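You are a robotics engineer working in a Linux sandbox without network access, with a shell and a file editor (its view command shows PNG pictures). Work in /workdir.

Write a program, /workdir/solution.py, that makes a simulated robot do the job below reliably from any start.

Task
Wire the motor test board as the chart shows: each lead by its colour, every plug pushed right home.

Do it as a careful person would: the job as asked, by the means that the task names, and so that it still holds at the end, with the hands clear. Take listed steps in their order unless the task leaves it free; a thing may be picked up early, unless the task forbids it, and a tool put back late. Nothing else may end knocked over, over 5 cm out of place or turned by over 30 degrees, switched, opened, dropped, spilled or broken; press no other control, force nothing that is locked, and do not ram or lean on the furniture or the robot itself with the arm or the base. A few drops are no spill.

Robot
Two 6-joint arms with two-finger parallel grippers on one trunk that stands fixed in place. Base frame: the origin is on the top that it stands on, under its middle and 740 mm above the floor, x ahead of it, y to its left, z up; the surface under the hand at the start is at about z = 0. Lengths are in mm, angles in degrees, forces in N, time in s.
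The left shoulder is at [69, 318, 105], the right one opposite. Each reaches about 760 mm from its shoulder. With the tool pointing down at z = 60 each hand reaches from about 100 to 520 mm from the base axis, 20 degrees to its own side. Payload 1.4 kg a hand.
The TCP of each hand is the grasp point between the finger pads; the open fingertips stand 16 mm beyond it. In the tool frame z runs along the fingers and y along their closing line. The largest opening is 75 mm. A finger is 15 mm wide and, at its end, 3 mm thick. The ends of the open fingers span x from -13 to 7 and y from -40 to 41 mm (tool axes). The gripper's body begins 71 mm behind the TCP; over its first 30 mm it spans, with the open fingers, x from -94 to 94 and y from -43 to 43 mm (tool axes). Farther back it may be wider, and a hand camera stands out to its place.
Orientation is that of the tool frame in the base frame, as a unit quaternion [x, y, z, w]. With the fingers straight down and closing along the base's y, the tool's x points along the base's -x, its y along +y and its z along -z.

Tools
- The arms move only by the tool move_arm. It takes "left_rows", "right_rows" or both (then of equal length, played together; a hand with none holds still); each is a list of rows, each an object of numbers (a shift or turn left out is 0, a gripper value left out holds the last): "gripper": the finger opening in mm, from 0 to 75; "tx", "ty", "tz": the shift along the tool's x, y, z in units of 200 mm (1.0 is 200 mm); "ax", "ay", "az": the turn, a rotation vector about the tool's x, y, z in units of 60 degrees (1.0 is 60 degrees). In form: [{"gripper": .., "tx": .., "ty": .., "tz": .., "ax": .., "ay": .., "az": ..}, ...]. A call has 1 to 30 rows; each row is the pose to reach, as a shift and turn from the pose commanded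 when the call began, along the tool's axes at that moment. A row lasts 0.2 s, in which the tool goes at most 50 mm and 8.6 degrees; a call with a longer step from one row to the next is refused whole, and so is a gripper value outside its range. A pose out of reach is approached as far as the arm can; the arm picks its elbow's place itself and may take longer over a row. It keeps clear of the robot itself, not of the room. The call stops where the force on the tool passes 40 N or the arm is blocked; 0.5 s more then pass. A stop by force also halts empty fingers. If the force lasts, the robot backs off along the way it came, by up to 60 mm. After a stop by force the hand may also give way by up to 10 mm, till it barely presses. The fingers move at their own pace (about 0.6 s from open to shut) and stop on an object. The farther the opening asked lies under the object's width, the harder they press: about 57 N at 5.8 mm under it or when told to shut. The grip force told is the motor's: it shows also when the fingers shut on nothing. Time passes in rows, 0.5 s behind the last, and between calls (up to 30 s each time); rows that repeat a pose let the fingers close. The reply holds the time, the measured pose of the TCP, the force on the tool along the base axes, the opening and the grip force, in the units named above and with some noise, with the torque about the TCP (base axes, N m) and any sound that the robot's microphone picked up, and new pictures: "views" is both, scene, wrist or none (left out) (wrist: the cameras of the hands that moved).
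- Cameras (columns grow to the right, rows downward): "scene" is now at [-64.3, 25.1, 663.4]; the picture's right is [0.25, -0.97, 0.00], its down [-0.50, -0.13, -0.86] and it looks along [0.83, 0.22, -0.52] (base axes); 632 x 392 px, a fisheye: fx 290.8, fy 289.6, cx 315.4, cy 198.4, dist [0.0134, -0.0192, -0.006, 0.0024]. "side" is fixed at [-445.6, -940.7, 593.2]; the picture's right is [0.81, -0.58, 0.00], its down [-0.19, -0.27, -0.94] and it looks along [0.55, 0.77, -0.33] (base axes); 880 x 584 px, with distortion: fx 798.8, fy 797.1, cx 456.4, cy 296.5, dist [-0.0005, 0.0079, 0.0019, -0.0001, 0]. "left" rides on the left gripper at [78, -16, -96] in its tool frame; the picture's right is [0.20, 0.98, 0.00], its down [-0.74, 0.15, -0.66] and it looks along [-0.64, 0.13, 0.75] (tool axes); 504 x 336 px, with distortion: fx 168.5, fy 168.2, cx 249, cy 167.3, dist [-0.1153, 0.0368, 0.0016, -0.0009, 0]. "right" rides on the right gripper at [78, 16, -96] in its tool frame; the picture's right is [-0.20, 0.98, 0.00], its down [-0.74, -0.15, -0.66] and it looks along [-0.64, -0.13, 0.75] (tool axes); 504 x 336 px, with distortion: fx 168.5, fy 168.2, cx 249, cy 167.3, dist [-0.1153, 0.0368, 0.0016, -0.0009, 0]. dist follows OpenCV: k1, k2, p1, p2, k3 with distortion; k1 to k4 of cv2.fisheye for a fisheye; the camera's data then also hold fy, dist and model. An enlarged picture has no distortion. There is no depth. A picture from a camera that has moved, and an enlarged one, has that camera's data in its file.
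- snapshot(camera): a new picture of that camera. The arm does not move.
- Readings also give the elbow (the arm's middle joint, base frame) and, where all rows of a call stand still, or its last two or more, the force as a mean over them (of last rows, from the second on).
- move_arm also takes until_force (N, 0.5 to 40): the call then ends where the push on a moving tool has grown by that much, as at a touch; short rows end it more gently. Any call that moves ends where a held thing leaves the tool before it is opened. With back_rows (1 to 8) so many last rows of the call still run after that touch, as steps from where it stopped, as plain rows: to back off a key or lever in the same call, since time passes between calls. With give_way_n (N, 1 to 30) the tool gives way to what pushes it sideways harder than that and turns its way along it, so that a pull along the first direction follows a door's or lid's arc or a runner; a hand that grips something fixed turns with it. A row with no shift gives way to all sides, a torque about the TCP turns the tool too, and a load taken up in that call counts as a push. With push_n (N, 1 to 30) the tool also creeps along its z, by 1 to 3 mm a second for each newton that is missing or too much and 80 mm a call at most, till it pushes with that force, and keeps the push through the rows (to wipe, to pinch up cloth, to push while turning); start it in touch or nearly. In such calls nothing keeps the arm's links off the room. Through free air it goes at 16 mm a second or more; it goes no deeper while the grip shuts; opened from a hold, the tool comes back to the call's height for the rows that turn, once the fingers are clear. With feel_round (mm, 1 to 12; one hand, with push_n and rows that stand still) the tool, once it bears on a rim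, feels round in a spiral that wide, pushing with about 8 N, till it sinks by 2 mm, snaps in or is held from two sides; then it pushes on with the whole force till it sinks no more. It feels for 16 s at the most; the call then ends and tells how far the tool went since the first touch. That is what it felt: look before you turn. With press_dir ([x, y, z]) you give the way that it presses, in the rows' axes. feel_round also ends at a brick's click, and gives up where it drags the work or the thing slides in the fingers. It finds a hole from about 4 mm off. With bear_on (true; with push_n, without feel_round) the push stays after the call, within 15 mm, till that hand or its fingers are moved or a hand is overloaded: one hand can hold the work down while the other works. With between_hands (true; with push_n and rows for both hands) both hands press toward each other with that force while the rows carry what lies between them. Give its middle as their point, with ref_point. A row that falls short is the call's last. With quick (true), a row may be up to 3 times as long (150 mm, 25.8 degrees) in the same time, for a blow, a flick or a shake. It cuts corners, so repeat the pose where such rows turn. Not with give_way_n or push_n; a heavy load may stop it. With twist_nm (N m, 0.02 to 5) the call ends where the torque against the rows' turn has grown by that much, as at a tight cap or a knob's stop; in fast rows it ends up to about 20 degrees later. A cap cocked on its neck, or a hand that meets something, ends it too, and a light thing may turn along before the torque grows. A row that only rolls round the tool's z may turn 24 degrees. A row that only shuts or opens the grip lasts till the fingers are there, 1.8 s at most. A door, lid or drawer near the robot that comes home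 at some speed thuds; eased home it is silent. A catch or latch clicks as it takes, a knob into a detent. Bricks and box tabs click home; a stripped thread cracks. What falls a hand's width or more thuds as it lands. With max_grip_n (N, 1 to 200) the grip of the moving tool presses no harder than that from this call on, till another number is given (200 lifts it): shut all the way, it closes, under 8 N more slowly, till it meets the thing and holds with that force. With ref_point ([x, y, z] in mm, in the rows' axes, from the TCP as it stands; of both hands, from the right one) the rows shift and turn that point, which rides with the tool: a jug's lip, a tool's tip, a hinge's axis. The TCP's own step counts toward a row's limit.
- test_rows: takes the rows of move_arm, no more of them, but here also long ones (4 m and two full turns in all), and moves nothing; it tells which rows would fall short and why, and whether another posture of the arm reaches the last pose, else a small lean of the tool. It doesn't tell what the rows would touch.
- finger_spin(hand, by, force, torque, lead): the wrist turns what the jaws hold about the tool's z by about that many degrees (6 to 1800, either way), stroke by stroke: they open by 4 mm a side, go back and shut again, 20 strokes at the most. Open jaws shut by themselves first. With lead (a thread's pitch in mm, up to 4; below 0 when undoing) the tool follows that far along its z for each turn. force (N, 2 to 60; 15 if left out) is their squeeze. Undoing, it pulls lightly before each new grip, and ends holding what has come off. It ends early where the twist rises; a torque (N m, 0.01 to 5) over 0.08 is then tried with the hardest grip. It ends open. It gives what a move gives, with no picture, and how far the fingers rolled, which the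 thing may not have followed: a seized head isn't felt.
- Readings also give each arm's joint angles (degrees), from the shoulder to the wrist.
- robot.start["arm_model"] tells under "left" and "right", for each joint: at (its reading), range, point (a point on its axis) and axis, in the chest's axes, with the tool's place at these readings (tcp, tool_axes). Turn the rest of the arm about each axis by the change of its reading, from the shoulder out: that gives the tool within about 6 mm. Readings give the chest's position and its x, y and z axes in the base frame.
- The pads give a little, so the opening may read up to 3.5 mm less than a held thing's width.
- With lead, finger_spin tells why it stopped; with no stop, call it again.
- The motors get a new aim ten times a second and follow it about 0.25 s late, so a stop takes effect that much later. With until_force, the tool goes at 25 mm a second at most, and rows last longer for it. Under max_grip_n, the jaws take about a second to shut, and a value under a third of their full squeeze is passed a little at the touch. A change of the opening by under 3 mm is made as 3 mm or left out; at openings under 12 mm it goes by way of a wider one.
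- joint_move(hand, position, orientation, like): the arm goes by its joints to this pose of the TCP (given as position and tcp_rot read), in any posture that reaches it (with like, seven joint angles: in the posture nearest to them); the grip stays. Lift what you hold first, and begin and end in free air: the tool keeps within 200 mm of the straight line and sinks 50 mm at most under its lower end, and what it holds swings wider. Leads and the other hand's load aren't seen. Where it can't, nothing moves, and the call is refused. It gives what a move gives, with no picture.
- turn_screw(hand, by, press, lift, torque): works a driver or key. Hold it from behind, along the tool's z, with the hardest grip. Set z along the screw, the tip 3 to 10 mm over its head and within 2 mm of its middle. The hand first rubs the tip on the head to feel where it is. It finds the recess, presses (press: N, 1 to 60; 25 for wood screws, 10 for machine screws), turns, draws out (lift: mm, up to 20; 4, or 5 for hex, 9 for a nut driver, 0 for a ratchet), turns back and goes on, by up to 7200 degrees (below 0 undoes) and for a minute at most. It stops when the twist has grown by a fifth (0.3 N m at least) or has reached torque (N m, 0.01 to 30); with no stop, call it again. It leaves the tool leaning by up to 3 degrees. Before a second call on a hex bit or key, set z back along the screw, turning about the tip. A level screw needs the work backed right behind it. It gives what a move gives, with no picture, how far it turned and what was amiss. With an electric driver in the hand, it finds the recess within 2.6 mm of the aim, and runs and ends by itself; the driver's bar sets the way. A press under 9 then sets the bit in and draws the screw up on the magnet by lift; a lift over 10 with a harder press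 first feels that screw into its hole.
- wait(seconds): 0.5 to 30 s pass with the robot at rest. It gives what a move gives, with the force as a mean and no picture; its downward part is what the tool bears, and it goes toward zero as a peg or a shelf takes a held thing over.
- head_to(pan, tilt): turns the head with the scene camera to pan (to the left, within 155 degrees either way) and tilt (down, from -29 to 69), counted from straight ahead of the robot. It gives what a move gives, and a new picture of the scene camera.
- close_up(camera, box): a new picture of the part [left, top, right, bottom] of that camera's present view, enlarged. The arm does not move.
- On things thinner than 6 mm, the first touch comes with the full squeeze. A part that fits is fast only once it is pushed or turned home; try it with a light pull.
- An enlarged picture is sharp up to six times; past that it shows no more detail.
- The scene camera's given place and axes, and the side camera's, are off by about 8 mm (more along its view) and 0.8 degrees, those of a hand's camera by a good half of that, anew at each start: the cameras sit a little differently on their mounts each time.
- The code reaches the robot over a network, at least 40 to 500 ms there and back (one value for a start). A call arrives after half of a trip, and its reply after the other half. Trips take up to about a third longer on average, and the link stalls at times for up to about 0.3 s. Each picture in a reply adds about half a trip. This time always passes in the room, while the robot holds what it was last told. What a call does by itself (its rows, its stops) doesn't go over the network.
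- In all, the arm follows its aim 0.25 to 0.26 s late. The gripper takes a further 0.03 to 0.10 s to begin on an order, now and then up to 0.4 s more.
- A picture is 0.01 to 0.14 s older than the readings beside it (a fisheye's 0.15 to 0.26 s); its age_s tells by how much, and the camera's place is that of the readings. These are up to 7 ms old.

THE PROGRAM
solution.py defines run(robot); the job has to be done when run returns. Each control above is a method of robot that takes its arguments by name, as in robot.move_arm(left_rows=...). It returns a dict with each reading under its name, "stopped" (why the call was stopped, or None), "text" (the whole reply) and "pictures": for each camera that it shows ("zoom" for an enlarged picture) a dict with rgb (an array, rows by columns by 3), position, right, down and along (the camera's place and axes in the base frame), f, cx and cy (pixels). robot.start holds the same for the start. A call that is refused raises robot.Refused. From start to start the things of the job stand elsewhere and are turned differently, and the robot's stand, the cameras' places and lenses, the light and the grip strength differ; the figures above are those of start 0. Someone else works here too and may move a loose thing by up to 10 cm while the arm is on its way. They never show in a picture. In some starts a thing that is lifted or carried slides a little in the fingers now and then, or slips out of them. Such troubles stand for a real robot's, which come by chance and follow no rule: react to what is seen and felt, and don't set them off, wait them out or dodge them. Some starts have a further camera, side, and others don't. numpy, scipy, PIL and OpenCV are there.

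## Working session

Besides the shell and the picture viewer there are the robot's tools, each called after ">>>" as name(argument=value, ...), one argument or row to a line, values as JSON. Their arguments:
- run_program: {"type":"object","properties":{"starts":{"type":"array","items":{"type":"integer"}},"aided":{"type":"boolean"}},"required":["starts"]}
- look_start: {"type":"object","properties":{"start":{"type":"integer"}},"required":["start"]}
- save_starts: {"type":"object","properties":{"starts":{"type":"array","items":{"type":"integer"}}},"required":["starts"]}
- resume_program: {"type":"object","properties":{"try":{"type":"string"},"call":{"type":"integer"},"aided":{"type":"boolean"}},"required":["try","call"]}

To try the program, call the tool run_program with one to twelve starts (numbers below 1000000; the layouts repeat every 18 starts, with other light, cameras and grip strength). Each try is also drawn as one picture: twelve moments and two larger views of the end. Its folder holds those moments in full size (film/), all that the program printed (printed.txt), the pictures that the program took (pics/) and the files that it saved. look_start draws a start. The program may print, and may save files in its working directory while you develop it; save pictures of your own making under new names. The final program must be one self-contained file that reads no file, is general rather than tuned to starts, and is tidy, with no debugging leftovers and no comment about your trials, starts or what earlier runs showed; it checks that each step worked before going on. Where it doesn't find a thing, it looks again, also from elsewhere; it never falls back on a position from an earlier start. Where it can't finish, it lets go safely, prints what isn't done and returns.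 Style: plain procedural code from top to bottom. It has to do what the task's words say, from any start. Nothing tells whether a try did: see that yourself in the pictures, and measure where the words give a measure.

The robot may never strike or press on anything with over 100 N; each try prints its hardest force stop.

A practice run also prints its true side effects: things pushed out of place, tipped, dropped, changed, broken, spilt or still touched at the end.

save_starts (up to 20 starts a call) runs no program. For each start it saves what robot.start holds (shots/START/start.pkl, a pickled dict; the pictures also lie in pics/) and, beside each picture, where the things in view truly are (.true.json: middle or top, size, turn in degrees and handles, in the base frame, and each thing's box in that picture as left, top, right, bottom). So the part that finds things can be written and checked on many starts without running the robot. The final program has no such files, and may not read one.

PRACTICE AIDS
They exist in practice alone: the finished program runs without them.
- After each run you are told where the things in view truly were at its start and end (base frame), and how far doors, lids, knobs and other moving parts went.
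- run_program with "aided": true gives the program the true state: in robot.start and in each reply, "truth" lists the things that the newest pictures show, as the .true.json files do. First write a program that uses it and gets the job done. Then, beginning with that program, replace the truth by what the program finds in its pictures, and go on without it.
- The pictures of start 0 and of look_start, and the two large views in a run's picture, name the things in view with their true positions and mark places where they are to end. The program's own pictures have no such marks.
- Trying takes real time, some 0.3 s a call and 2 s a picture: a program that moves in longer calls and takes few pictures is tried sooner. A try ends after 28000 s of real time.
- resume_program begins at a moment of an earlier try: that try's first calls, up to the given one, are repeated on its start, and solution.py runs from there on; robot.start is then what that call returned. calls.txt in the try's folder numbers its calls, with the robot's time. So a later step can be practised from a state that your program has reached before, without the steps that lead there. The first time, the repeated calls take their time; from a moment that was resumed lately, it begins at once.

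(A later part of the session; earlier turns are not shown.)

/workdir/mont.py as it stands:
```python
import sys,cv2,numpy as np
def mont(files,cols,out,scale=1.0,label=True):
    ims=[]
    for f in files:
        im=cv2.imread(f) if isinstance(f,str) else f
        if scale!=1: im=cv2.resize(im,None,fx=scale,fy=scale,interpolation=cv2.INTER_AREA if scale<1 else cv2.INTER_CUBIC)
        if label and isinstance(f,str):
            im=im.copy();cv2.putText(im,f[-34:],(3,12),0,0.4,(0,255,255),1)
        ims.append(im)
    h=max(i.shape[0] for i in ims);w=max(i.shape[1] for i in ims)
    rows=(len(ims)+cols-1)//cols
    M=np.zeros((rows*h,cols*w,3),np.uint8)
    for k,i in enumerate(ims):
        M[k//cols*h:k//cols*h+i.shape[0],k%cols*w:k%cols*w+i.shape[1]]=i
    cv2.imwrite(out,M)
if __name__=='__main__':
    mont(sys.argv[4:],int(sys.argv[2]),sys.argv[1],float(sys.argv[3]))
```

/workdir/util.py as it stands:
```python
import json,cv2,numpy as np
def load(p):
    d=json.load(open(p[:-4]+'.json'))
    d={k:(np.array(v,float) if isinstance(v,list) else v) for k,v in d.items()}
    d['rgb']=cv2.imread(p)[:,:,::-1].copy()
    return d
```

```bash
cd /workdir && cat src/p4_see.py off.py t.py
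```

```text
# ---------------------------------------------------------------- chart and room

def hue_saturation_value(rgb):
    return np.moveaxis(cv2.cvtColor(np.float32(rgb) + 1, cv2.COLOR_RGB2HSV), -1, 0)


def four_corners(points):
    """Corners of a four-sided patch of pixels, clockwise from its top left."""
    hull = cv2.convexHull(np.float32(points))
    corners = cv2.approxPolyN(hull, 4).reshape(4, 2)
    return corners[np.argsort(heading((corners - corners.mean(0)).T))]


def colour_name(rgb, paper):
    hue, saturation, value = hue_saturation_value([[rgb / paper * 200]]).ravel()
    if saturation > 0.45 and value > 65:
        return min(HUES, key=lambda name: abs(wrap(hue - HUES[name])))
    return "black" if value < 90 else "white" if value > 206 else None


def read_chart(job, view):
    """The two sockets of each colour and the foot of the sheet, or None if the picture does not tell."""
    hue, saturation, value = hue_saturation_value(cv2.GaussianBlur(view["rgb"], (0, 0), 0.7))
    green = (np.abs(hue - 115) < 35) & (saturation > 0.12) & (saturation < 0.4) & (value > 50)
    green = ndimage.binary_opening(green, np.ones((3, 3)))
    labels, count = ndimage.label(ndimage.binary_dilation(green, iterations=6))
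    near, far, right, left, _ = BLOCKS[0]
    drawn = np.float32([[far, left], [far, right], [near, right], [near, left]])
    for label in range(1, count + 1):
        pixels = np.argwhere(green & (labels == label))[:, ::-1]
        if len(pixels) < 1200 or length(to_board(job["board"], on_level(view, pixels.mean(0), TOP))) < 120:
            continue
        plan = cv2.getPerspectiveTransform(drawn, four_corners(pixels))

        def colour_at(spots):
            return np.median(sample(view["rgb"], cv2.perspectiveTransform(spots[None], plan)[0]), 0)

        paper = colour_at(np.array([[x, y] for x in (-30, 10, 50) for y in (-160, 135, 160)], float))
        wiring = {}
        for name, spot in SOCKETS.items():
            wiring.setdefault(colour_name(colour_at(spot + 2.5 * circle(12)), paper), []).append(name)
        if None not in wiring and all(len(ends) == 2 for ends in wiring.values()):
            return wiring, on_level(view, cv2.perspectiveTransform(SHEET[None, 2:], plan)[0], 0)
    return None


def find_chart(job):
    """Read the wiring off the chart and note the chart as something to keep clear of."""
    for y, radius in ((-140, 270), (-140, 200), (0, 400), (200, 300), (-400, 300)):
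        reading = read_chart(job, look_from_head(job, from_board(job["board"], [260, y, 140]), radius))
        if reading:
            job["wiring"], foot = reading
            x, y, _ = to_board(job["board"], foot).T
            job["chart"] = [(x.mean(), x.mean() + 200, y.min(), y.max(), 340)]
            return
    raise Trouble("the chart cannot be read")


def table_edge(view, azimuth, nearest):
    """The clearest long step from dark table to light wall in about that direction: (normal, distance)."""
    light = np.log(cv2.GaussianBlur(view["rgb"][..., 2], (0, 0), 1) + 8)
    distances, best = np.arange(nearest, nearest + 700, 4.0), (-np.inf, None, None)
    for normal in direction(azimuth + np.arange(-8, 8.1, 0.5)):
        points = distances[:, None, None] * normal + np.arange(-1000, 1000, 10)[:, None] * np.cross(UP, normal)
        step = sample(light, to_pixel(view, points + 14 * normal)) - sample(light, to_pixel(view, points - 8 * normal))
        votes = ((ramp(step, 0.15, 0.5) - ramp(step, -0.15, -0.5)) * in_picture(view, points, 5)).sum(1)
        if votes.max() > best[0]:
            best = (votes.max(), normal, distances[votes.argmax()])
    return best[1:]


def note_heaps(job, view):
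    """Enter wide, strongly coloured things such as cloths in the map of heights (5 mm cells)."""
    grid = level_grid((-100, -1000), (900, 1000), 5, 0)
    hue, saturation, _ = hue_saturation_value(sample(view["rgb"], to_pixel(view, grid)))
    heap = ndimage.binary_opening((saturation > 0.58) & in_picture(view, grid), iterations=3)
    heap = ndimage.binary_fill_holes(ndimage.binary_closing(heap, iterations=3))
    job["heaps"] = np.maximum(job["heaps"], np.minimum(7 * ndimage.distance_transform_edt(heap), 130))


def ground(job, points):
    """Height of the table, the board or a block under each point."""
    x, y, _ = np.moveaxis(to_board(job["board"], at_height(points, 0))[..., None], -2, 0)
    x0, x1, y0, y1, top = np.array([PLATE, *BLOCKS, *MOTORS]).T
    return (top * ((x > x0) & (x < x1) & (y > y0) & (y < y1))).max(-1)


def room_around(job, points):
    """How far each point is from the table and everything known to stand on or around it."""
    plugs = [(x - 7, x + 7, y - 7, y + 7, TOP + 45) for x, y in map(SOCKETS.get, job["seated"])]
    x0, x1, y0, y1, top = np.array([PLATE, *BLOCKS, *MOTORS, *job["chart"], *plugs]).T
    x, y, z = np.moveaxis(to_board(job["board"], points)[..., None], -2, 0)
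    gaps = [np.max([x0 - x, x - x1, y0 - y, y - y1, z - top], 0).min(-1)]
    cells = np.moveaxis((points[..., :2] + [100, 1000]) / 5, -1, 0)
    gaps.append(points[..., 2] - ndimage.map_coordinates(job["heaps"], cells, order=1))
    gaps += [distance - points @ normal for normal, distance in job["walls"]]
    gaps += [np.maximum(length(points[..., :2] - base[:2]) - 60, points[..., 2] - 170) for base in ARM_BASE.values()]
    gaps.append(length(points[..., :2]) - 60)
    return np.min(gaps, 0)


def gripper_points(gap):
    """Points on the fingers, the housing and the camera, in the tool's frame."""
    fingers = [(x, side * min(gap / 2 + 3 + 30 * part, 47), 16 - 88 * part)
               for part in (0, 0.1, 0.2, 0.35, 0.5, 0.65, 0.8, 1) for side in (-1, 1)
               for x in np.linspace(7, -4 - 86 * part, 2 + int(5 * part))]
    housing = itertools.product((-88, -44, 0), (-42, 0, 42), (-75, -130, -200))
    camera = itertools.product((74, 102), (-30, -15, 0, 15, 30), (-96, -124))
    bracket = itertools.product((20, 40, 58), (-15, 0, 15), (-92,))
    return np.array([*fingers, *housing, *camera, *bracket], float)


def clear(job, pose, gap, margin):
    """Whether the gripper keeps a margin at a pose; toward the fingertips the margin shrinks to nothing."""
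    points = gripper_points(gap)
    return (room_around(job, pose[0] + points @ pose[1].T) > margin * ramp(points[:, 2], 16, -72) - 1.5).all()


# ---------------------------------------------------------------- finding plugs

def tint(view, colour, near):
    """How much each pixel looks like a plug of that colour (0 to 1), for a plug at about that place."""
    hue, saturation, value = hue_saturation_value(cv2.GaussianBlur(view["rgb"], (0, 0), 0.6))
    if colour in HUES:
        width, least = {"red": (16, 0.4), "yellow": (17, 0.55), "green": (35, 0.35), "blue": (25, 0.38)}[colour]
        return np.float32(ramp(np.abs(wrap(hue - HUES[colour])), width, width - 7)
                          * ramp(saturation, least, least + 0.2) * ramp(value, 12, 30))
    cell = max(1.0, 2 * view["lens"][0, 0] / length(near - view["place"]))
    coarse = cv2.resize(np.uint8(np.minimum(value, 255)), None, fx=1 / cell, fy=1 / cell, interpolation=cv2.INTER_AREA)
    contrast = value / (cv2.resize(cv2.medianBlur(coarse, 25), value.shape[::-1]) + 1.0)
    if colour == "white":
        return np.float32(ramp(contrast, 1.1, 1.6) * ramp(saturation, 0.24, 0.14))
    return np.float32(ramp(contrast, 0.9, 0.6) * ramp(saturation * value / (value + 15), 0.4, 0.25))


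def outline_score(view, image, middles, ways, edge):
    """How well the bright part of an image fills the outlines of plugs, probed edge mm to either side."""
    rays = unit(middles - view["place"])
    sides = unit(np.cross(ways, rays))
    forward = np.cross(rays, sides)
    bulge = forward * np.abs((ways * rays).sum(-1, keepdims=True))
    # A probe is (along the plug, to its side, round its end, straight on); each inner one has an outer one.
    inner, outer = [], []
    for side in (-1, 1):
        for along in (-21.5, -19, -9, -5, -1, 3, 7, 11):
            radius = np.interp(along, PLUG_ALONG, PLUG_RADIUS)
            inner.append((along, side * max(radius - edge, 0), 0, 0))
            outer.append((along, side * (radius + edge), 0, 0))
        for along, out, end in ((SHOULDER, 3.6, 1), (SHOULDER, 4.6, 1), (-12.5, 4.8, -1)):
            rim = end * np.sqrt(BODY_RADIUS ** 2 - out ** 2)
            inner.append((along, side * (out - edge / 2), rim, -end * edge))
            outer.append((along, side * (out + edge / 2), rim, end * edge))
    inner += [(-7, 0, 0, 0), (0, 0, 0, 0), (7, 0, 0, 0), (-24, 0, 0, 0)]
    outer += [(0, -11, 0, 0), (0, 11, 0, 0), (PIN_END, 0, 0, 6), (PIN_END, 0, 0, 3)]
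    points = middles[:, None] + np.array(inner + outer) @ np.stack([ways, sides, bulge, forward], 1)
    values = sample(image, to_pixel(view, points))
    values[:, :len(inner)] *= in_picture(view, points[:, :len(inner)])
    return values[:, :len(inner)].mean(1) - values[:, len(inner):].mean(1)


def best_of(score, start, spread, rounds=9, count=200):
    """Parameters near start with the highest score, by narrowing random search."""
    random = np.random.default_rng(0)
    best, spread = np.array(start, float), np.array(spread, float)
    for _ in range(rounds):
        trials = best + spread * random.normal(size=(count, len(best))) * (random.random((count, len(best))) < 0.6)
        trials[0] = best
        scores = score(trials)
        best, spread = trials[scores.argmax()], spread * 0.72
    return best, scores.max()


def lying_plugs(job, parameters):
    """Plugs from rows of (x, y, azimuth, elevation, lift above what they would rest on)."""
    ways = direction(parameters[:, 2], parameters[:, 3])
    along = np.array([-22.5, -17, -11, -5, 1, 7, 13.5, 18, 22.5])
    under = ground(job, parameters[:, None, :2] + along[:, None] * ways[:, None, :2])
    rest = (under + np.interp(along, PLUG_ALONG, PLUG_RADIUS) - along * ways[:, 2:]).max(1)
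    return np.c_[parameters[:, :2], rest + np.abs(parameters[:, 4])], ways


def fit_lying_plug(job, looks, start, spread, edges):
    """Refine a lying plug in (view, tint) pairs; a low, level pose wins where the pictures leave a choice."""
    for edge in edges:
        def score(parameters):
            middles, ways = lying_plugs(job, parameters)
            fits = np.mean([outline_score(view, image, middles, ways, edge) for view, image in looks], 0)
            return fits - 0.012 * (middles[:, 2] - BODY_RADIUS - ground(job, middles)) - 0.002 * abs(parameters[:, 3])

        start, quality = best_of(score, start, spread)
        spread = np.array(spread) / 2.5
    middles, ways = lying_plugs(job, start[None])
    return (middles[0], ways[0]), quality


def find_plugs(job, view, colour, near, radius):
    """The loose plugs of a colour that a picture shows around a place, the clearest first."""
    image = tint(view, colour, near)
    grid = level_grid(near - radius, near + radius, 2, 0)
    grid[..., 2] = ground(job, grid) + BODY_RADIUS
    plan = sample(image, to_pixel(view, grid)) * in_picture(view, grid)
    blob = cv2.GaussianBlur(plan, (0, 0), 2) - 0.7 * cv2.GaussianBlur(plan, (0, 0), 8)
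    peaks = (blob == ndimage.maximum_filter(blob, 5)) & (blob > 0.33)
    peaks[peaks] = room_around(job, grid[peaks] + 40 * UP) > 0
    fine = np.clip(1.4 * length(near - view["place"]) / view["lens"][0, 0], 0.8, 1.8)
    found = []
    for spot in grid[peaks][np.argsort(-blob[peaks])[:40]]:
        trials = np.array([[*(spot + shift * direction(azimuth))[:2], azimuth, 0, 0]
                           for azimuth in range(0, 360, 10) for shift in (-7, -2, 3)])
        scores = outline_score(view, image, at_height(trials, spot[2]), direction(trials[:, 2]), 2.5)
        if scores.max() > 0.4:
            start = trials[scores.argmax()]
            fits = [fit_lying_plug(job, [(view, image)], start + [0, 0, flip, 0, 0], [4, 4, 10, 10, 0], (2.2, fine))
                    for flip in (0, 180)]
            found.append(max(fits, key=lambda fit: fit[1]))
    plugs = []
    for plug, quality in sorted(found, key=lambda fit: -fit[1]):
        if quality > 0.45 and all(length(plug[0] - other[0]) > 14 for other, _ in plugs):
            plugs.append((plug, quality))
    return plugs


import glob,pickle,time,os,sys
exec(''.join(open(f).read() for f in sorted(glob.glob('src/p*.py'))))
from util import load
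from mont import mont
np.set_printoptions(precision=1,suppress=True,linewidth=200)
def draw_plug(im,view,plug,col=(255,0,255)):
    m,w=plug;side=unit(np.cross(w,m-view['place']))
    P=np.vstack([m+PLUG_ALONG[:,None]*w+PLUG_RADIUS[:,None]*side,(m+PLUG_ALONG[:,None]*w-PLUG_RADIUS[:,None]*side)[::-1]])
    cv2.polylines(im,[np.int32(np.clip(to_pixel(view,P),-9999,9999)*16)],True,col,1,16,4)
def bgr(view): return np.uint8(np.clip(view['rgb'],0,255))[:,:,::-1].copy()
exec(open('off.py').read())
ims=[]
for s in range(1,7):
    def V(n,g=1):
        v=as_view(load(f'runs/015_start{s}/pics/{n:03d}_zoom.png'));v['rgb']=(v['rgb']*g).astype(np.float32);return v
    v=V(4);_,b,_=match_pattern(find_discs(v,[100,-300],[600,500]))
    g=white_balance([(v,find_sockets(v,b),0)])
    job=dict(board=b,seated={},chart=[],heaps=np.zeros((200,400)),walls=[])
    print(s,b,g,read_chart(job,V(4,g)))
    job['walls']=[table_edge(V(8,g),90,b[1]+400),table_edge(V(8,g),0,b[0]+300)];print(job['walls'],table_edge(V(19,g),90,b[1]+400))
    for n,near in((8,[430,520,0]),(19,[300,600,0]),(6,[490,-340,0])):
        v=V(n,g);note_heaps(job,v);im=bgr(v);t=time.time()
        for c in COLOURS:
            P=find_plugs(job,v,c,np.array(near,float),400)
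            if P: print('  ',n,c,[(p[0][:2].round().tolist(),round(heading(p[1])),round(float(q),2)) for p,q in P])
            for p,q in P: draw_plug(im,v,p)
        if s in (2,6): ims.append(im)
print(time.time()-t)
mont(ims,3,'v/a.png')
```

View /workdir/start0/pics/000_scene.png

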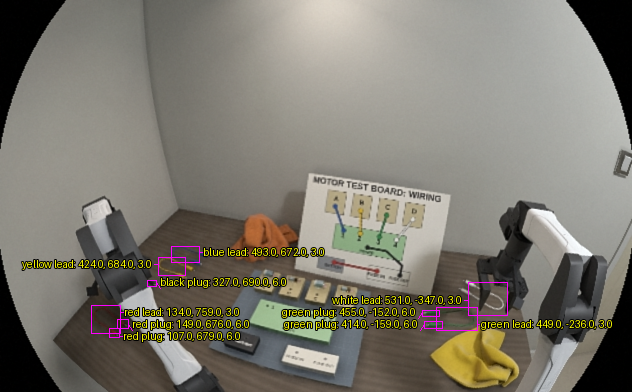

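```bash
cd /workdir && wc -l e*.py lib0.py && cat e4.py && cat e5.py | head -120; ls runs
```

```text
   27 e1.py
   12 e2.py
   36 e3.py
   18 e4.py
   16 e5.py
   22 e6.py
   34 e7.py
   15 e8.py
   71 lib0.py
  251 total
def main(robot):
    h='right';G=np.array([-5,0,19]);R=toolR(64,12);p=np.array([245.63414637982095, 94.72473699630154, 81.29240220697116]);S['cmd'][h]=(p,R)
    side=snap('side')
    def look(z=True):
        c=plug('green',pose(h)[0])
        if z: zoom(h,[207,110,291,166])
        return c
    R2=toolR(64,18.5);move(h,p+R@G-R2@G+[-5,-5,-3],R2)
    for k in range(3):
        c=look(0);rel(h,(np.array([248.7,96.5,57])-c)*[1,1,.7])
    look()
    for k in range(9):
        r=rel(h,np.array([0,0,-4]));print(r['right_joint angles'],ik(h,*S['cmd'][h])-np.delete(r['right_joint angles'],2),{k:v for k,v in r.items() if 'sound' in k or 'hear' in k})
        if k in(1,3,8): look()
    zoom_at('side',side,np.array([255,95,45]),180)
    for k in range(8):
        r=rel(h,np.array([0,0,8]))
    look()
def main(robot):
    global show
    sh=show;show=lambda *a:None
    h='right';R=toolR(64,18.5);p=np.array([241.9,86.5,84.2]);S['cmd'][h]=(p,R)
    def where():
        snap('scene');t=min(truth('green plug'),key=lambda t:np.linalg.norm(np.array(t['centre'])-pose(h)[0]));return np.array(t['centre']),t.get('tilt')
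    for off in ([2,0],[0,-2],[-3,0],[0,3],[3,-3]):
        p,_=pose(h);jmove(h,[p[0],p[1],85],R)
        for k in range(4):
            c,t=where();rel(h,(np.array([248.3+off[0],96.3+off[1],55])-c)*.8)
        print('from',off,where())
        t0=S['r']['clock']
        r=move(h,hold=1,push_n=25,feel_round=5,press_dir=list(map(float,R.T@[0,0,-1])));extra(r);sh(h)
        print(round(S['r']['clock']-t0,1),where())
        p,Q=pose(h);S['cmd'][h]=(p,Q)
        r=rel(h,np.array([0,0,45]),step=10);extra(r);sh(h)
002_start0
003_start0
004_start0
005_start0
006_start0
007_start0
008_start0
009_start0
010_start0
011_start0
012_start0
013_start0
014_start0
015_start1
015_start2
015_start3
015_start4
015_start5
015_start6
016_start1
016_start2
016_start3
016_start4
017_start6
018_start6
019_start0
```

```bash
cd /workdir && cat e3.py e6.py e8.py; cat lib0.py | head -80; ls runs/012_start0/pics runs/014_start0/pics runs/019_start0/pics| head -80; cat last.py
```

```text
def plug(col,near):
    snap('scene')
    t=min(truth(col+' plug'),key=lambda t:np.linalg.norm(np.array(t['centre'])-near))
    print('   plug',t['centre'],t['tilt'],t['foot_top_z']);return np.array(t['centre'])
def main(robot):
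    h='right'
    sc=call('head_to',pan=-10,tilt=35)['pictures']['scene']
    p=np.array([300.,100,300]);v=unit(p+[-20,-60,0]-sc['position'])
    z=unit(np.array([.25,.93,0])-v*(v@[.25,.93,0]))
    out=[]
    for R,g in ((np.c_[np.cross(-v,z),-v,z],0),(np.c_[v,np.cross(z,v),z],12)):
        print(ik(h,p,R)); jmove(h,p,R)
        move(h,grip=g,hold=2)
        out.append((pose(h),zoom_at('scene',sc,p-z*80,290)))
    pickle.dump(out,open('g.pkl','wb'))
    sc=call('head_to',pan=5,tilt=55)['pictures']['scene']
    g=np.array([414.,-159,6])
    R=toolR(-80+3,0)
    jmove(h,[400,-330,130],toolR(0,0))
    jmove(h,g+[0,0,90],R)
    move(h,g+[0,-3,40],grip=30,hold=1)
    zoom(h,[169,70,329,176])
    r=move(h,g+[0,-3,0],until_force=6,step=8);extra(r)
    zoom(h,[169,70,329,176])
    p,_=pose(h);S['cmd'][h]=(p-[0,0,4],R)
    move(h,grip=0,hold=1)
    move(h,p+[0,0,80])
    plug('green',pose(h)[0])
    zoom(h,[189,100,309,180])
    R=toolR(64,45);d=R[:,0]
    s=np.array([248.5,96.5,30])
    move(h,s-d*22+[0,0,40],R)
    move(h,s-d*22+[0,0,15],R)
    c=plug('green',pose(h)[0]);print('tip',c+d*20)
    zoom(h,[189,90,309,170])
    zoom_at('side',robot.start['pictures']['side'],s,220)
def look_at(P,mm):
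    d=np.array(P)-[-64,25,663]
    pic=call('head_to',pan=float(np.degrees(np.arctan2(d[1],d[0]))),tilt=float(np.degrees(np.arctan2(-d[2],np.hypot(d[0],d[1])))))['pictures']['scene']
    return zoom_at('scene',pic,np.array(P,float),mm)
def at(h,az,r,z): return BASE[h]*[1,1,0]+[r*np.cos(np.radians(az)),r*np.sin(np.radians(az)),z]
def main(robot):
    global show
    show=lambda *a:None
    t0=time.time()
    jmove('left',at('left',75,380,180),toolR(75,15))
    jmove('right',at('right',-70,380,180),toolR(-70,15))
    look_at([350,100,0],700)
    look_at([490,-340,0],640)
    look_at([430,520,0],640)
    for h in BASE:
        zoom(h,[165,90,333,202])
        move(h,grip=0)
        zoom(h,[207,110,291,166])
    jmove('left',at('left',20,380,200),toolR(20,20))
    jmove('left',at('left',-35,380,200),toolR(-35,20))
    look_at([300,600,0],760)
    print(time.strftime('%X',time.gmtime(t0)),round(time.time()-t0),S['r']['clock'])
def main(robot):
    global show
    show=lambda *a:None
    out=[]
    for r_,z in((250,100),(480,100)):
        q0={}
        for h in BASE:
            jmove(h,at(h,0,r_,z+(60 if r_>400 else 0)),toolR(20,18));q0[h]=ik(h,*S['cmd'][h])
        for a in list(np.arange(0,3,.25))+list(np.arange(3,-3,-.25))+list(np.arange(-3,3,.5))+[-3,3,0]:
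            rows={}
            for h in BASE:
                p,R=fk(h,q0[h]+a*np.array([1,1,-1,1,1,1]));rows[h+'_rows']=rows_to(h,p,R);S['cmd'][h]=(p,R)
            n=max(map(len,rows.values()));r=call('move_arm',**{k:(v+v[-1:]*n)[:n] for k,v in rows.items()})
            out.append([[ik(h,*S['cmd'][h])-q0[h],np.delete(r[h+'_joint angles'],2)-q0[h]] for h in BASE])
    pickle.dump(np.array(out),open('f.pkl','wb'))
import pickle,time
np.set_printoptions(precision=1,suppress=True,linewidth=200)
S={}
LOG=[]
def call(name,**kw):
    t=time.time()
    r=getattr(S['robot'],name)(**kw)
    if 'left_position' in r: S['r']=r
    if 'truth' in r and r.get('pictures'): S['truth']=r['truth']
    LOG.append((name,kw,{k:v for k,v in r.items() if k!='pictures'},time.time()-t))
    return r
def pose(h):
    return np.array(S['r'][h+'_position']),Rot.from_quat(S['r'][h+'_tcp_rot']).as_matrix()
def init(robot):
    S['robot']=robot;S['r']=robot.start
    if 'left_position' not in robot.start: call('wait',seconds=0.5)
    S['cmd']={h:pose(h) for h in BASE}
def show(h,tag=''):
    p,R=pose(h);c,C=S['cmd'][h];r=S['r']
    print(tag,len(LOG),f"t{r['clock']} rt{LOG[-1][3]:.1f}",h,p,'off',p-c,np.degrees(Rot.from_matrix(R@C.T).as_rotvec()),'F',r[h+'_ft_force'],'op',r[h+'_opening'],r[h+'_grasp_force'],r['stopped'])
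def jmove(h,p,R):
    r=call('joint_move',hand=h,position=list(map(float,p)),orientation=list(map(float,Rot.from_matrix(R).as_quat())))
    S['cmd'][h]=(np.array(p,float),R);show(h,'jm');return r
def rows_to(h,p,R,grip=None,step=30,turn=7,hold=0):
    c,C=S['cmd'][h]
    d=C.T@(np.array(p)-c);w=np.degrees(Rot.from_matrix(C.T@R).as_rotvec())
    n=int(max(1,np.ceil(np.linalg.norm(d)/step),np.ceil(np.linalg.norm(w)/turn)))
    rows=[]
    for k in list(range(1,n+1))+[n]*hold:
        row=dict(zip(['tx','ty','tz','ax','ay','az'],map(float,np.r_[d/200,w/60]*k/n)))
        if grip is not None: row['gripper']=grip
        rows.append(row)
    return rows
def move(h,p=None,R=None,grip=None,step=30,turn=7,hold=0,tag='mv',**kw):
    p=S['cmd'][h][0] if p is None else np.array(p,float)
    R=S['cmd'][h][1] if R is None else R
    r=call('move_arm',**{h+'_rows':rows_to(h,p,R,grip,step,turn,hold)},**kw)
    S['cmd'][h]=(p,R);show(h,tag);return r
def extra(r):
    print('   >>',[l for l in r['text'].split('\n') if not l.startswith(('left','right','chest','head','clock'))])
def axes(pic): return np.array([pic['right'],pic['down'],pic['along']])
def project(pic,P):
    c=(np.atleast_2d(P)-pic['position'])@axes(pic).T
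    K=np.array([[pic['f'],0,pic['cx']],[0,pic.get('fy',pic['f']),pic['cy']],[0,0,1]]);z=np.zeros(3)
    if pic.get('model')=='fisheye': return cv2.fisheye.projectPoints(c[None],z,z,K,np.array(pic['dist'],float))[0][0]
    return cv2.projectPoints(c,z,z,K,np.array(pic.get('dist',[0.]*5),float))[0][:,0]
def ray(pic,uv):
    return unit(pic['along']+pic['right']*(uv[0]-pic['cx'])/pic['f']+pic['down']*(uv[1]-pic['cy'])/pic['f'])
def zoom(cam,box):
    return call('close_up',camera=cam,box=[int(round(b)) for b in box])['pictures']['zoom']
def zoom_at(cam,pic,P,mm):
    uv=project(pic,P)[0];H,W=pic['rgb'].shape[:2]
    w=mm*pic['f']/np.linalg.norm(P-pic['position'])/2;hh=w if cam=='scene' else w*H/W
    u=np.clip(uv[0],w,W-w);v=np.clip(uv[1],hh,H-hh)
    return zoom(cam,[u-w,v-hh,u+w,v+hh])
def snap(cam): return call('snapshot',camera=cam)['pictures'][cam]
def truth(name): return [t for t in S['truth'] if t['name']==name]
def run(robot):
    init(robot)
    try: main(robot)
    finally: pickle.dump(LOG,open('log.pkl','wb'))
def plug(col,near):
    snap('scene')
    t=min(truth(col+' plug'),key=lambda t:np.linalg.norm(np.array(t['centre'])-near))
    print('   plug',t['centre'],t.get('tilt'),t['foot_top_z']);return np.array(t['centre'])
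def rel(h,d,**kw): return move(h,S['cmd'][h][0]+d,**kw)
def look_at(P,mm):
    d=np.array(P)-[-64,25,663]
    pic=call('head_to',pan=float(np.degrees(np.arctan2(d[1],d[0]))),tilt=float(min(68,np.degrees(np.arctan2(-d[2],np.hypot(d[0],d[1]))))))['pictures']['scene']
    return zoom_at('scene',pic,np.array(P,float),mm)
def at(h,az,r,z): return BASE[h]*[1,1,0]+[r*np.cos(np.radians(az)),r*np.sin(np.radians(az)),z]
runs/012_start0/pics:
063_zoom.json
063_zoom.png
064_side.json
064_side.png
066_scene.json
066_scene.png
068_scene.json
068_scene.png
070_scene.json
070_scene.png
072_scene.json
072_scene.png
075_scene.json
075_scene.png
077_scene.json
077_scene.png
079_scene.json
079_scene.png
080_zoom.json
080_zoom.png
081_zoom.json
081_zoom.png

runs/014_start0/pics:
114_zoom.json
114_zoom.png
115_side.json
115_side.png
117_scene.json
117_scene.png
119_scene.json
119_scene.png
121_scene.json
121_scene.png
122_zoom.json
122_zoom.png
124_scene.json
124_scene.png
126_scene.json
126_scene.png
128_scene.json
128_scene.png
129_zoom.json
129_zoom.png
131_scene.json
131_scene.png
133_scene.json
133_scene.png
135_scene.json
135_scene.png
136_zoom.json
136_zoom.png
137_zoom.json
137_zoom.png
139_scene.json
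139_scene.png
140_zoom.json
140_zoom.png
142_scene.json
142_scene.png
144_scene.json
144_scene.png
146_scene.json
146_scene.png
148_scene.json
148_scene.png
150_scene.json
150_scene.png
152_scene.json
152_scene.png
153_scene.json
153_scene.png
154_zoom.json
154_zoom.png

runs/019_start0/pics:
096_zoom.json
096_zoom.png
099_scene.json
import cv2,glob,sys,os
from mont import mont
# last.py [run|-] cols height [indices or ranges of picture numbers]
a=sys.argv[1:]
d=sorted(glob.glob('runs/*'))[-1] if a[0]=='-' else glob.glob(f'runs/{int(a[0]):03d}_*')[0]
fs=[f for f in sorted(glob.glob(d+'/pics/*'+os.environ.get('K','zoom')+'.png')) if not os.path.basename(f).startswith('000')]
if a[3:]:
    want=[]
    for x in a[3:]:
        lo,_,hi=x.partition(':');want+=range(int(lo),int(hi or lo)+1)
    fs=[f for w in want for f in fs if int(os.path.basename(f).split('_')[0])==w]
H=int(a[2]);ims=[]
for f in fs:
    i=cv2.imread(f);s=min(H/i.shape[0],1.5*H/i.shape[1]);i=cv2.resize(i,None,fx=s,fy=s,interpolation=cv2.INTER_AREA if s<1 else cv2.INTER_CUBIC)
    cv2.putText(i,os.path.basename(f)[:-4],(3,12),0,0.4,(0,255,255),1);ims.append(i)
mont(ims,int(a[1]),'v/a.png');print(d,len(ims))
```

```bash
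cd /workdir && python3 mont.py v/a.png 3 0.7 runs/012_start0/pics/063_zoom.png runs/012_start0/pics/080_zoom.png runs/012_start0/pics/081_zoom.png runs/014_start0/pics/122_zoom.png runs/014_start0/pics/136_zoom.png runs/014_start0/pics/137_zoom.png && cat runs/012_start0/calls.txt | tail -30 | cut -c1-250
```

```text
41 35.8 s snapshot
42 35.9 s close_up
43 37.4 s move_arm
44 37.5 s snapshot
45 37.6 s close_up
46 39.1 s move_arm
47 39.2 s snapshot
48 39.4 s close_up
49 41.0 s move_arm
50 41.1 s snapshot
51 41.2 s close_up
52 41.4 s close_up
53 41.5 s snapshot
54 43.0 s move_arm
55 43.1 s snapshot
56 44.2 s move_arm
57 44.3 s snapshot
58 45.4 s move_arm
59 45.4 s snapshot
60 46.3 s move_arm
61 46.4 s snapshot
62 47.8 s move_arm
63 48.6 s move_arm
64 48.7 s snapshot
65 49.5 s move_arm
66 49.6 s snapshot
67 52.3 s move_arm
68 52.4 s snapshot
69 52.5 s close_up
70 52.7 s close_up
```

View /workdir/v/a.png

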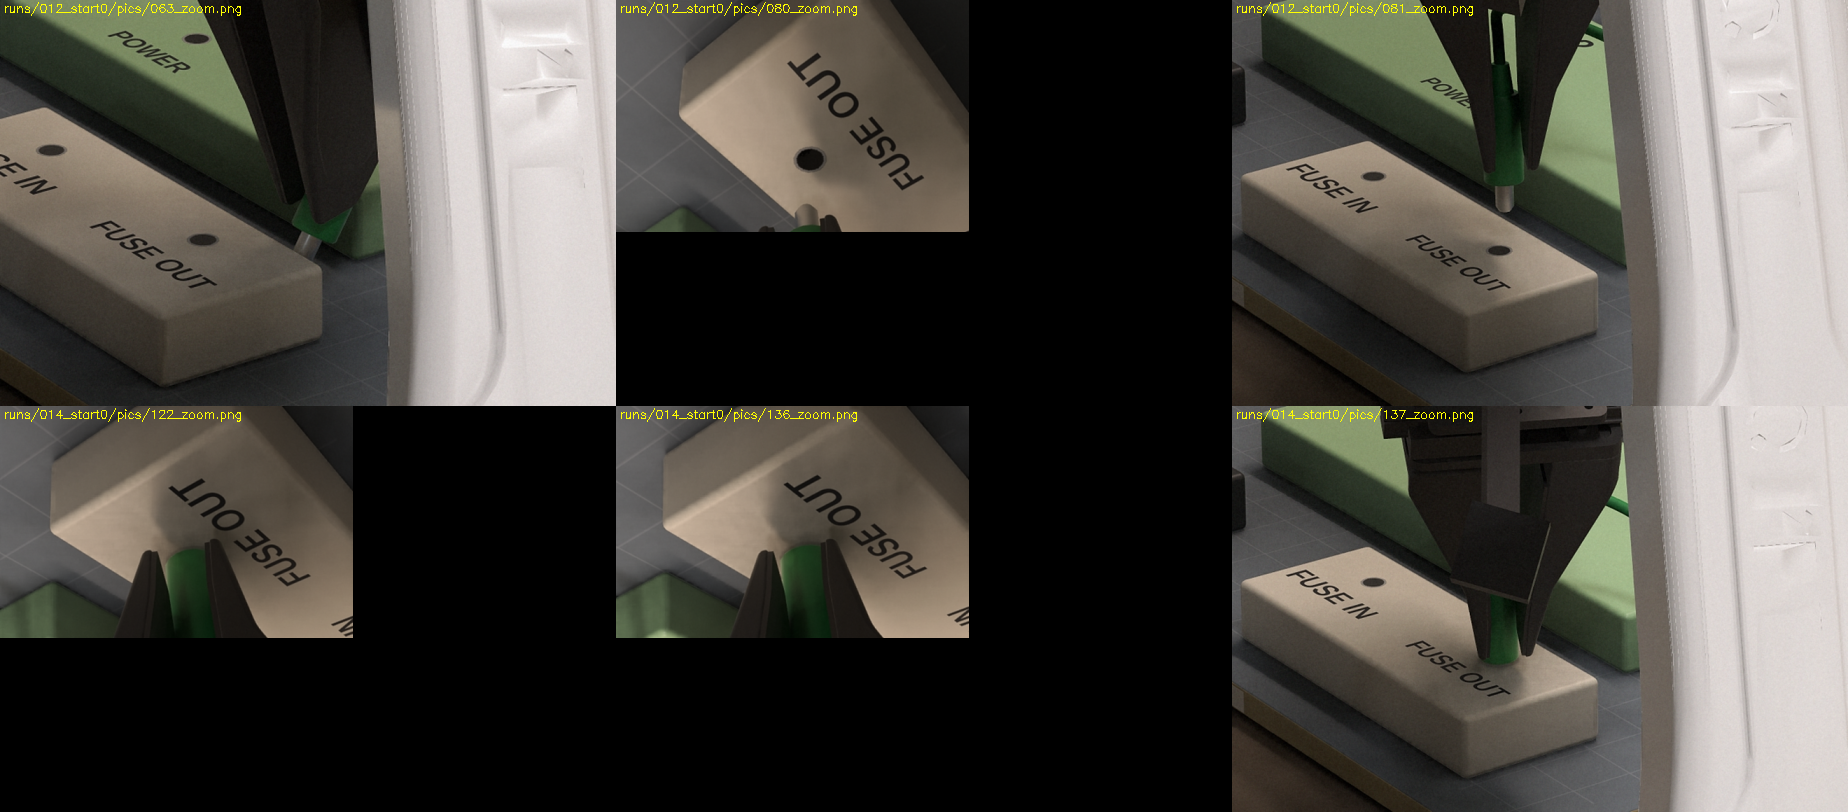

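```bash
cd /workdir && python3 mont.py v/a.png 3 1.0 runs/015_start2/pics/008_zoom.png runs/015_start2/pics/019_zoom.png runs/015_start6/pics/008_zoom.png && cat shots/0/*.true.json shots/0/pics/*scene.true.json 2>/dev/null | head -c 900; ls shots/0 shots/0/pics
```

```text
{"time_s": 0.0, "things": [{"name": "red lead", "centre": [134.0, 759.0, 3.0], "corners": [[109.0, 700.0, 6.0], [151.0, 697.0, 6.0], [155.0, 800.0, 2.0], [119.0, 803.0, 2.0]], "top_z": 6.0, "box": [91, 305, 120, 333]}, {"name": "red plug", "centre": [107.0, 679.0, 6.0], "size": [12.0, 12.0, 45.0], "yaw": -5.0, "tilt": 90, "foot_top_z": [0.0, 12.0], "box": [109, 328, 119, 337]}, {"name": "red plug", "centre": [149.0, 676.0, 6.0], "size": [12.0, 12.0, 45.0], "yaw": 176.0, "tilt": 90, "foot_top_z": [0.0, 12.0], "box": [117, 319, 128, 328]}, {"name": "black lead", "centre": [316.0, 774.0, 3.0], "corners": [[288.0, 716.0, 6.0], [329.0, 711.0, 6.0], [339.0, 815.0, 2.0], [303.0, 818.0, 2.0]], "top_z": 6.0}, {"name": "black plug", "centre": [285.0, 695.0, 6.0], "size": [12.0, 12.0, 45.0], "yaw": -7.0, "tilt": 90, "foot_top_z": [0.0, 12.0]}, {"name": "black plug", "centre": [327.0, 690.0, 6.0], "shots/0:
pics
start.pkl

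shots/0/pics:
000_left.json
000_left.png
000_left.true.json
000_right.json
000_right.png
000_right.true.json
000_scene.json
000_scene.png
000_scene.true.json
000_side.json
000_side.png
000_side.true.json
```

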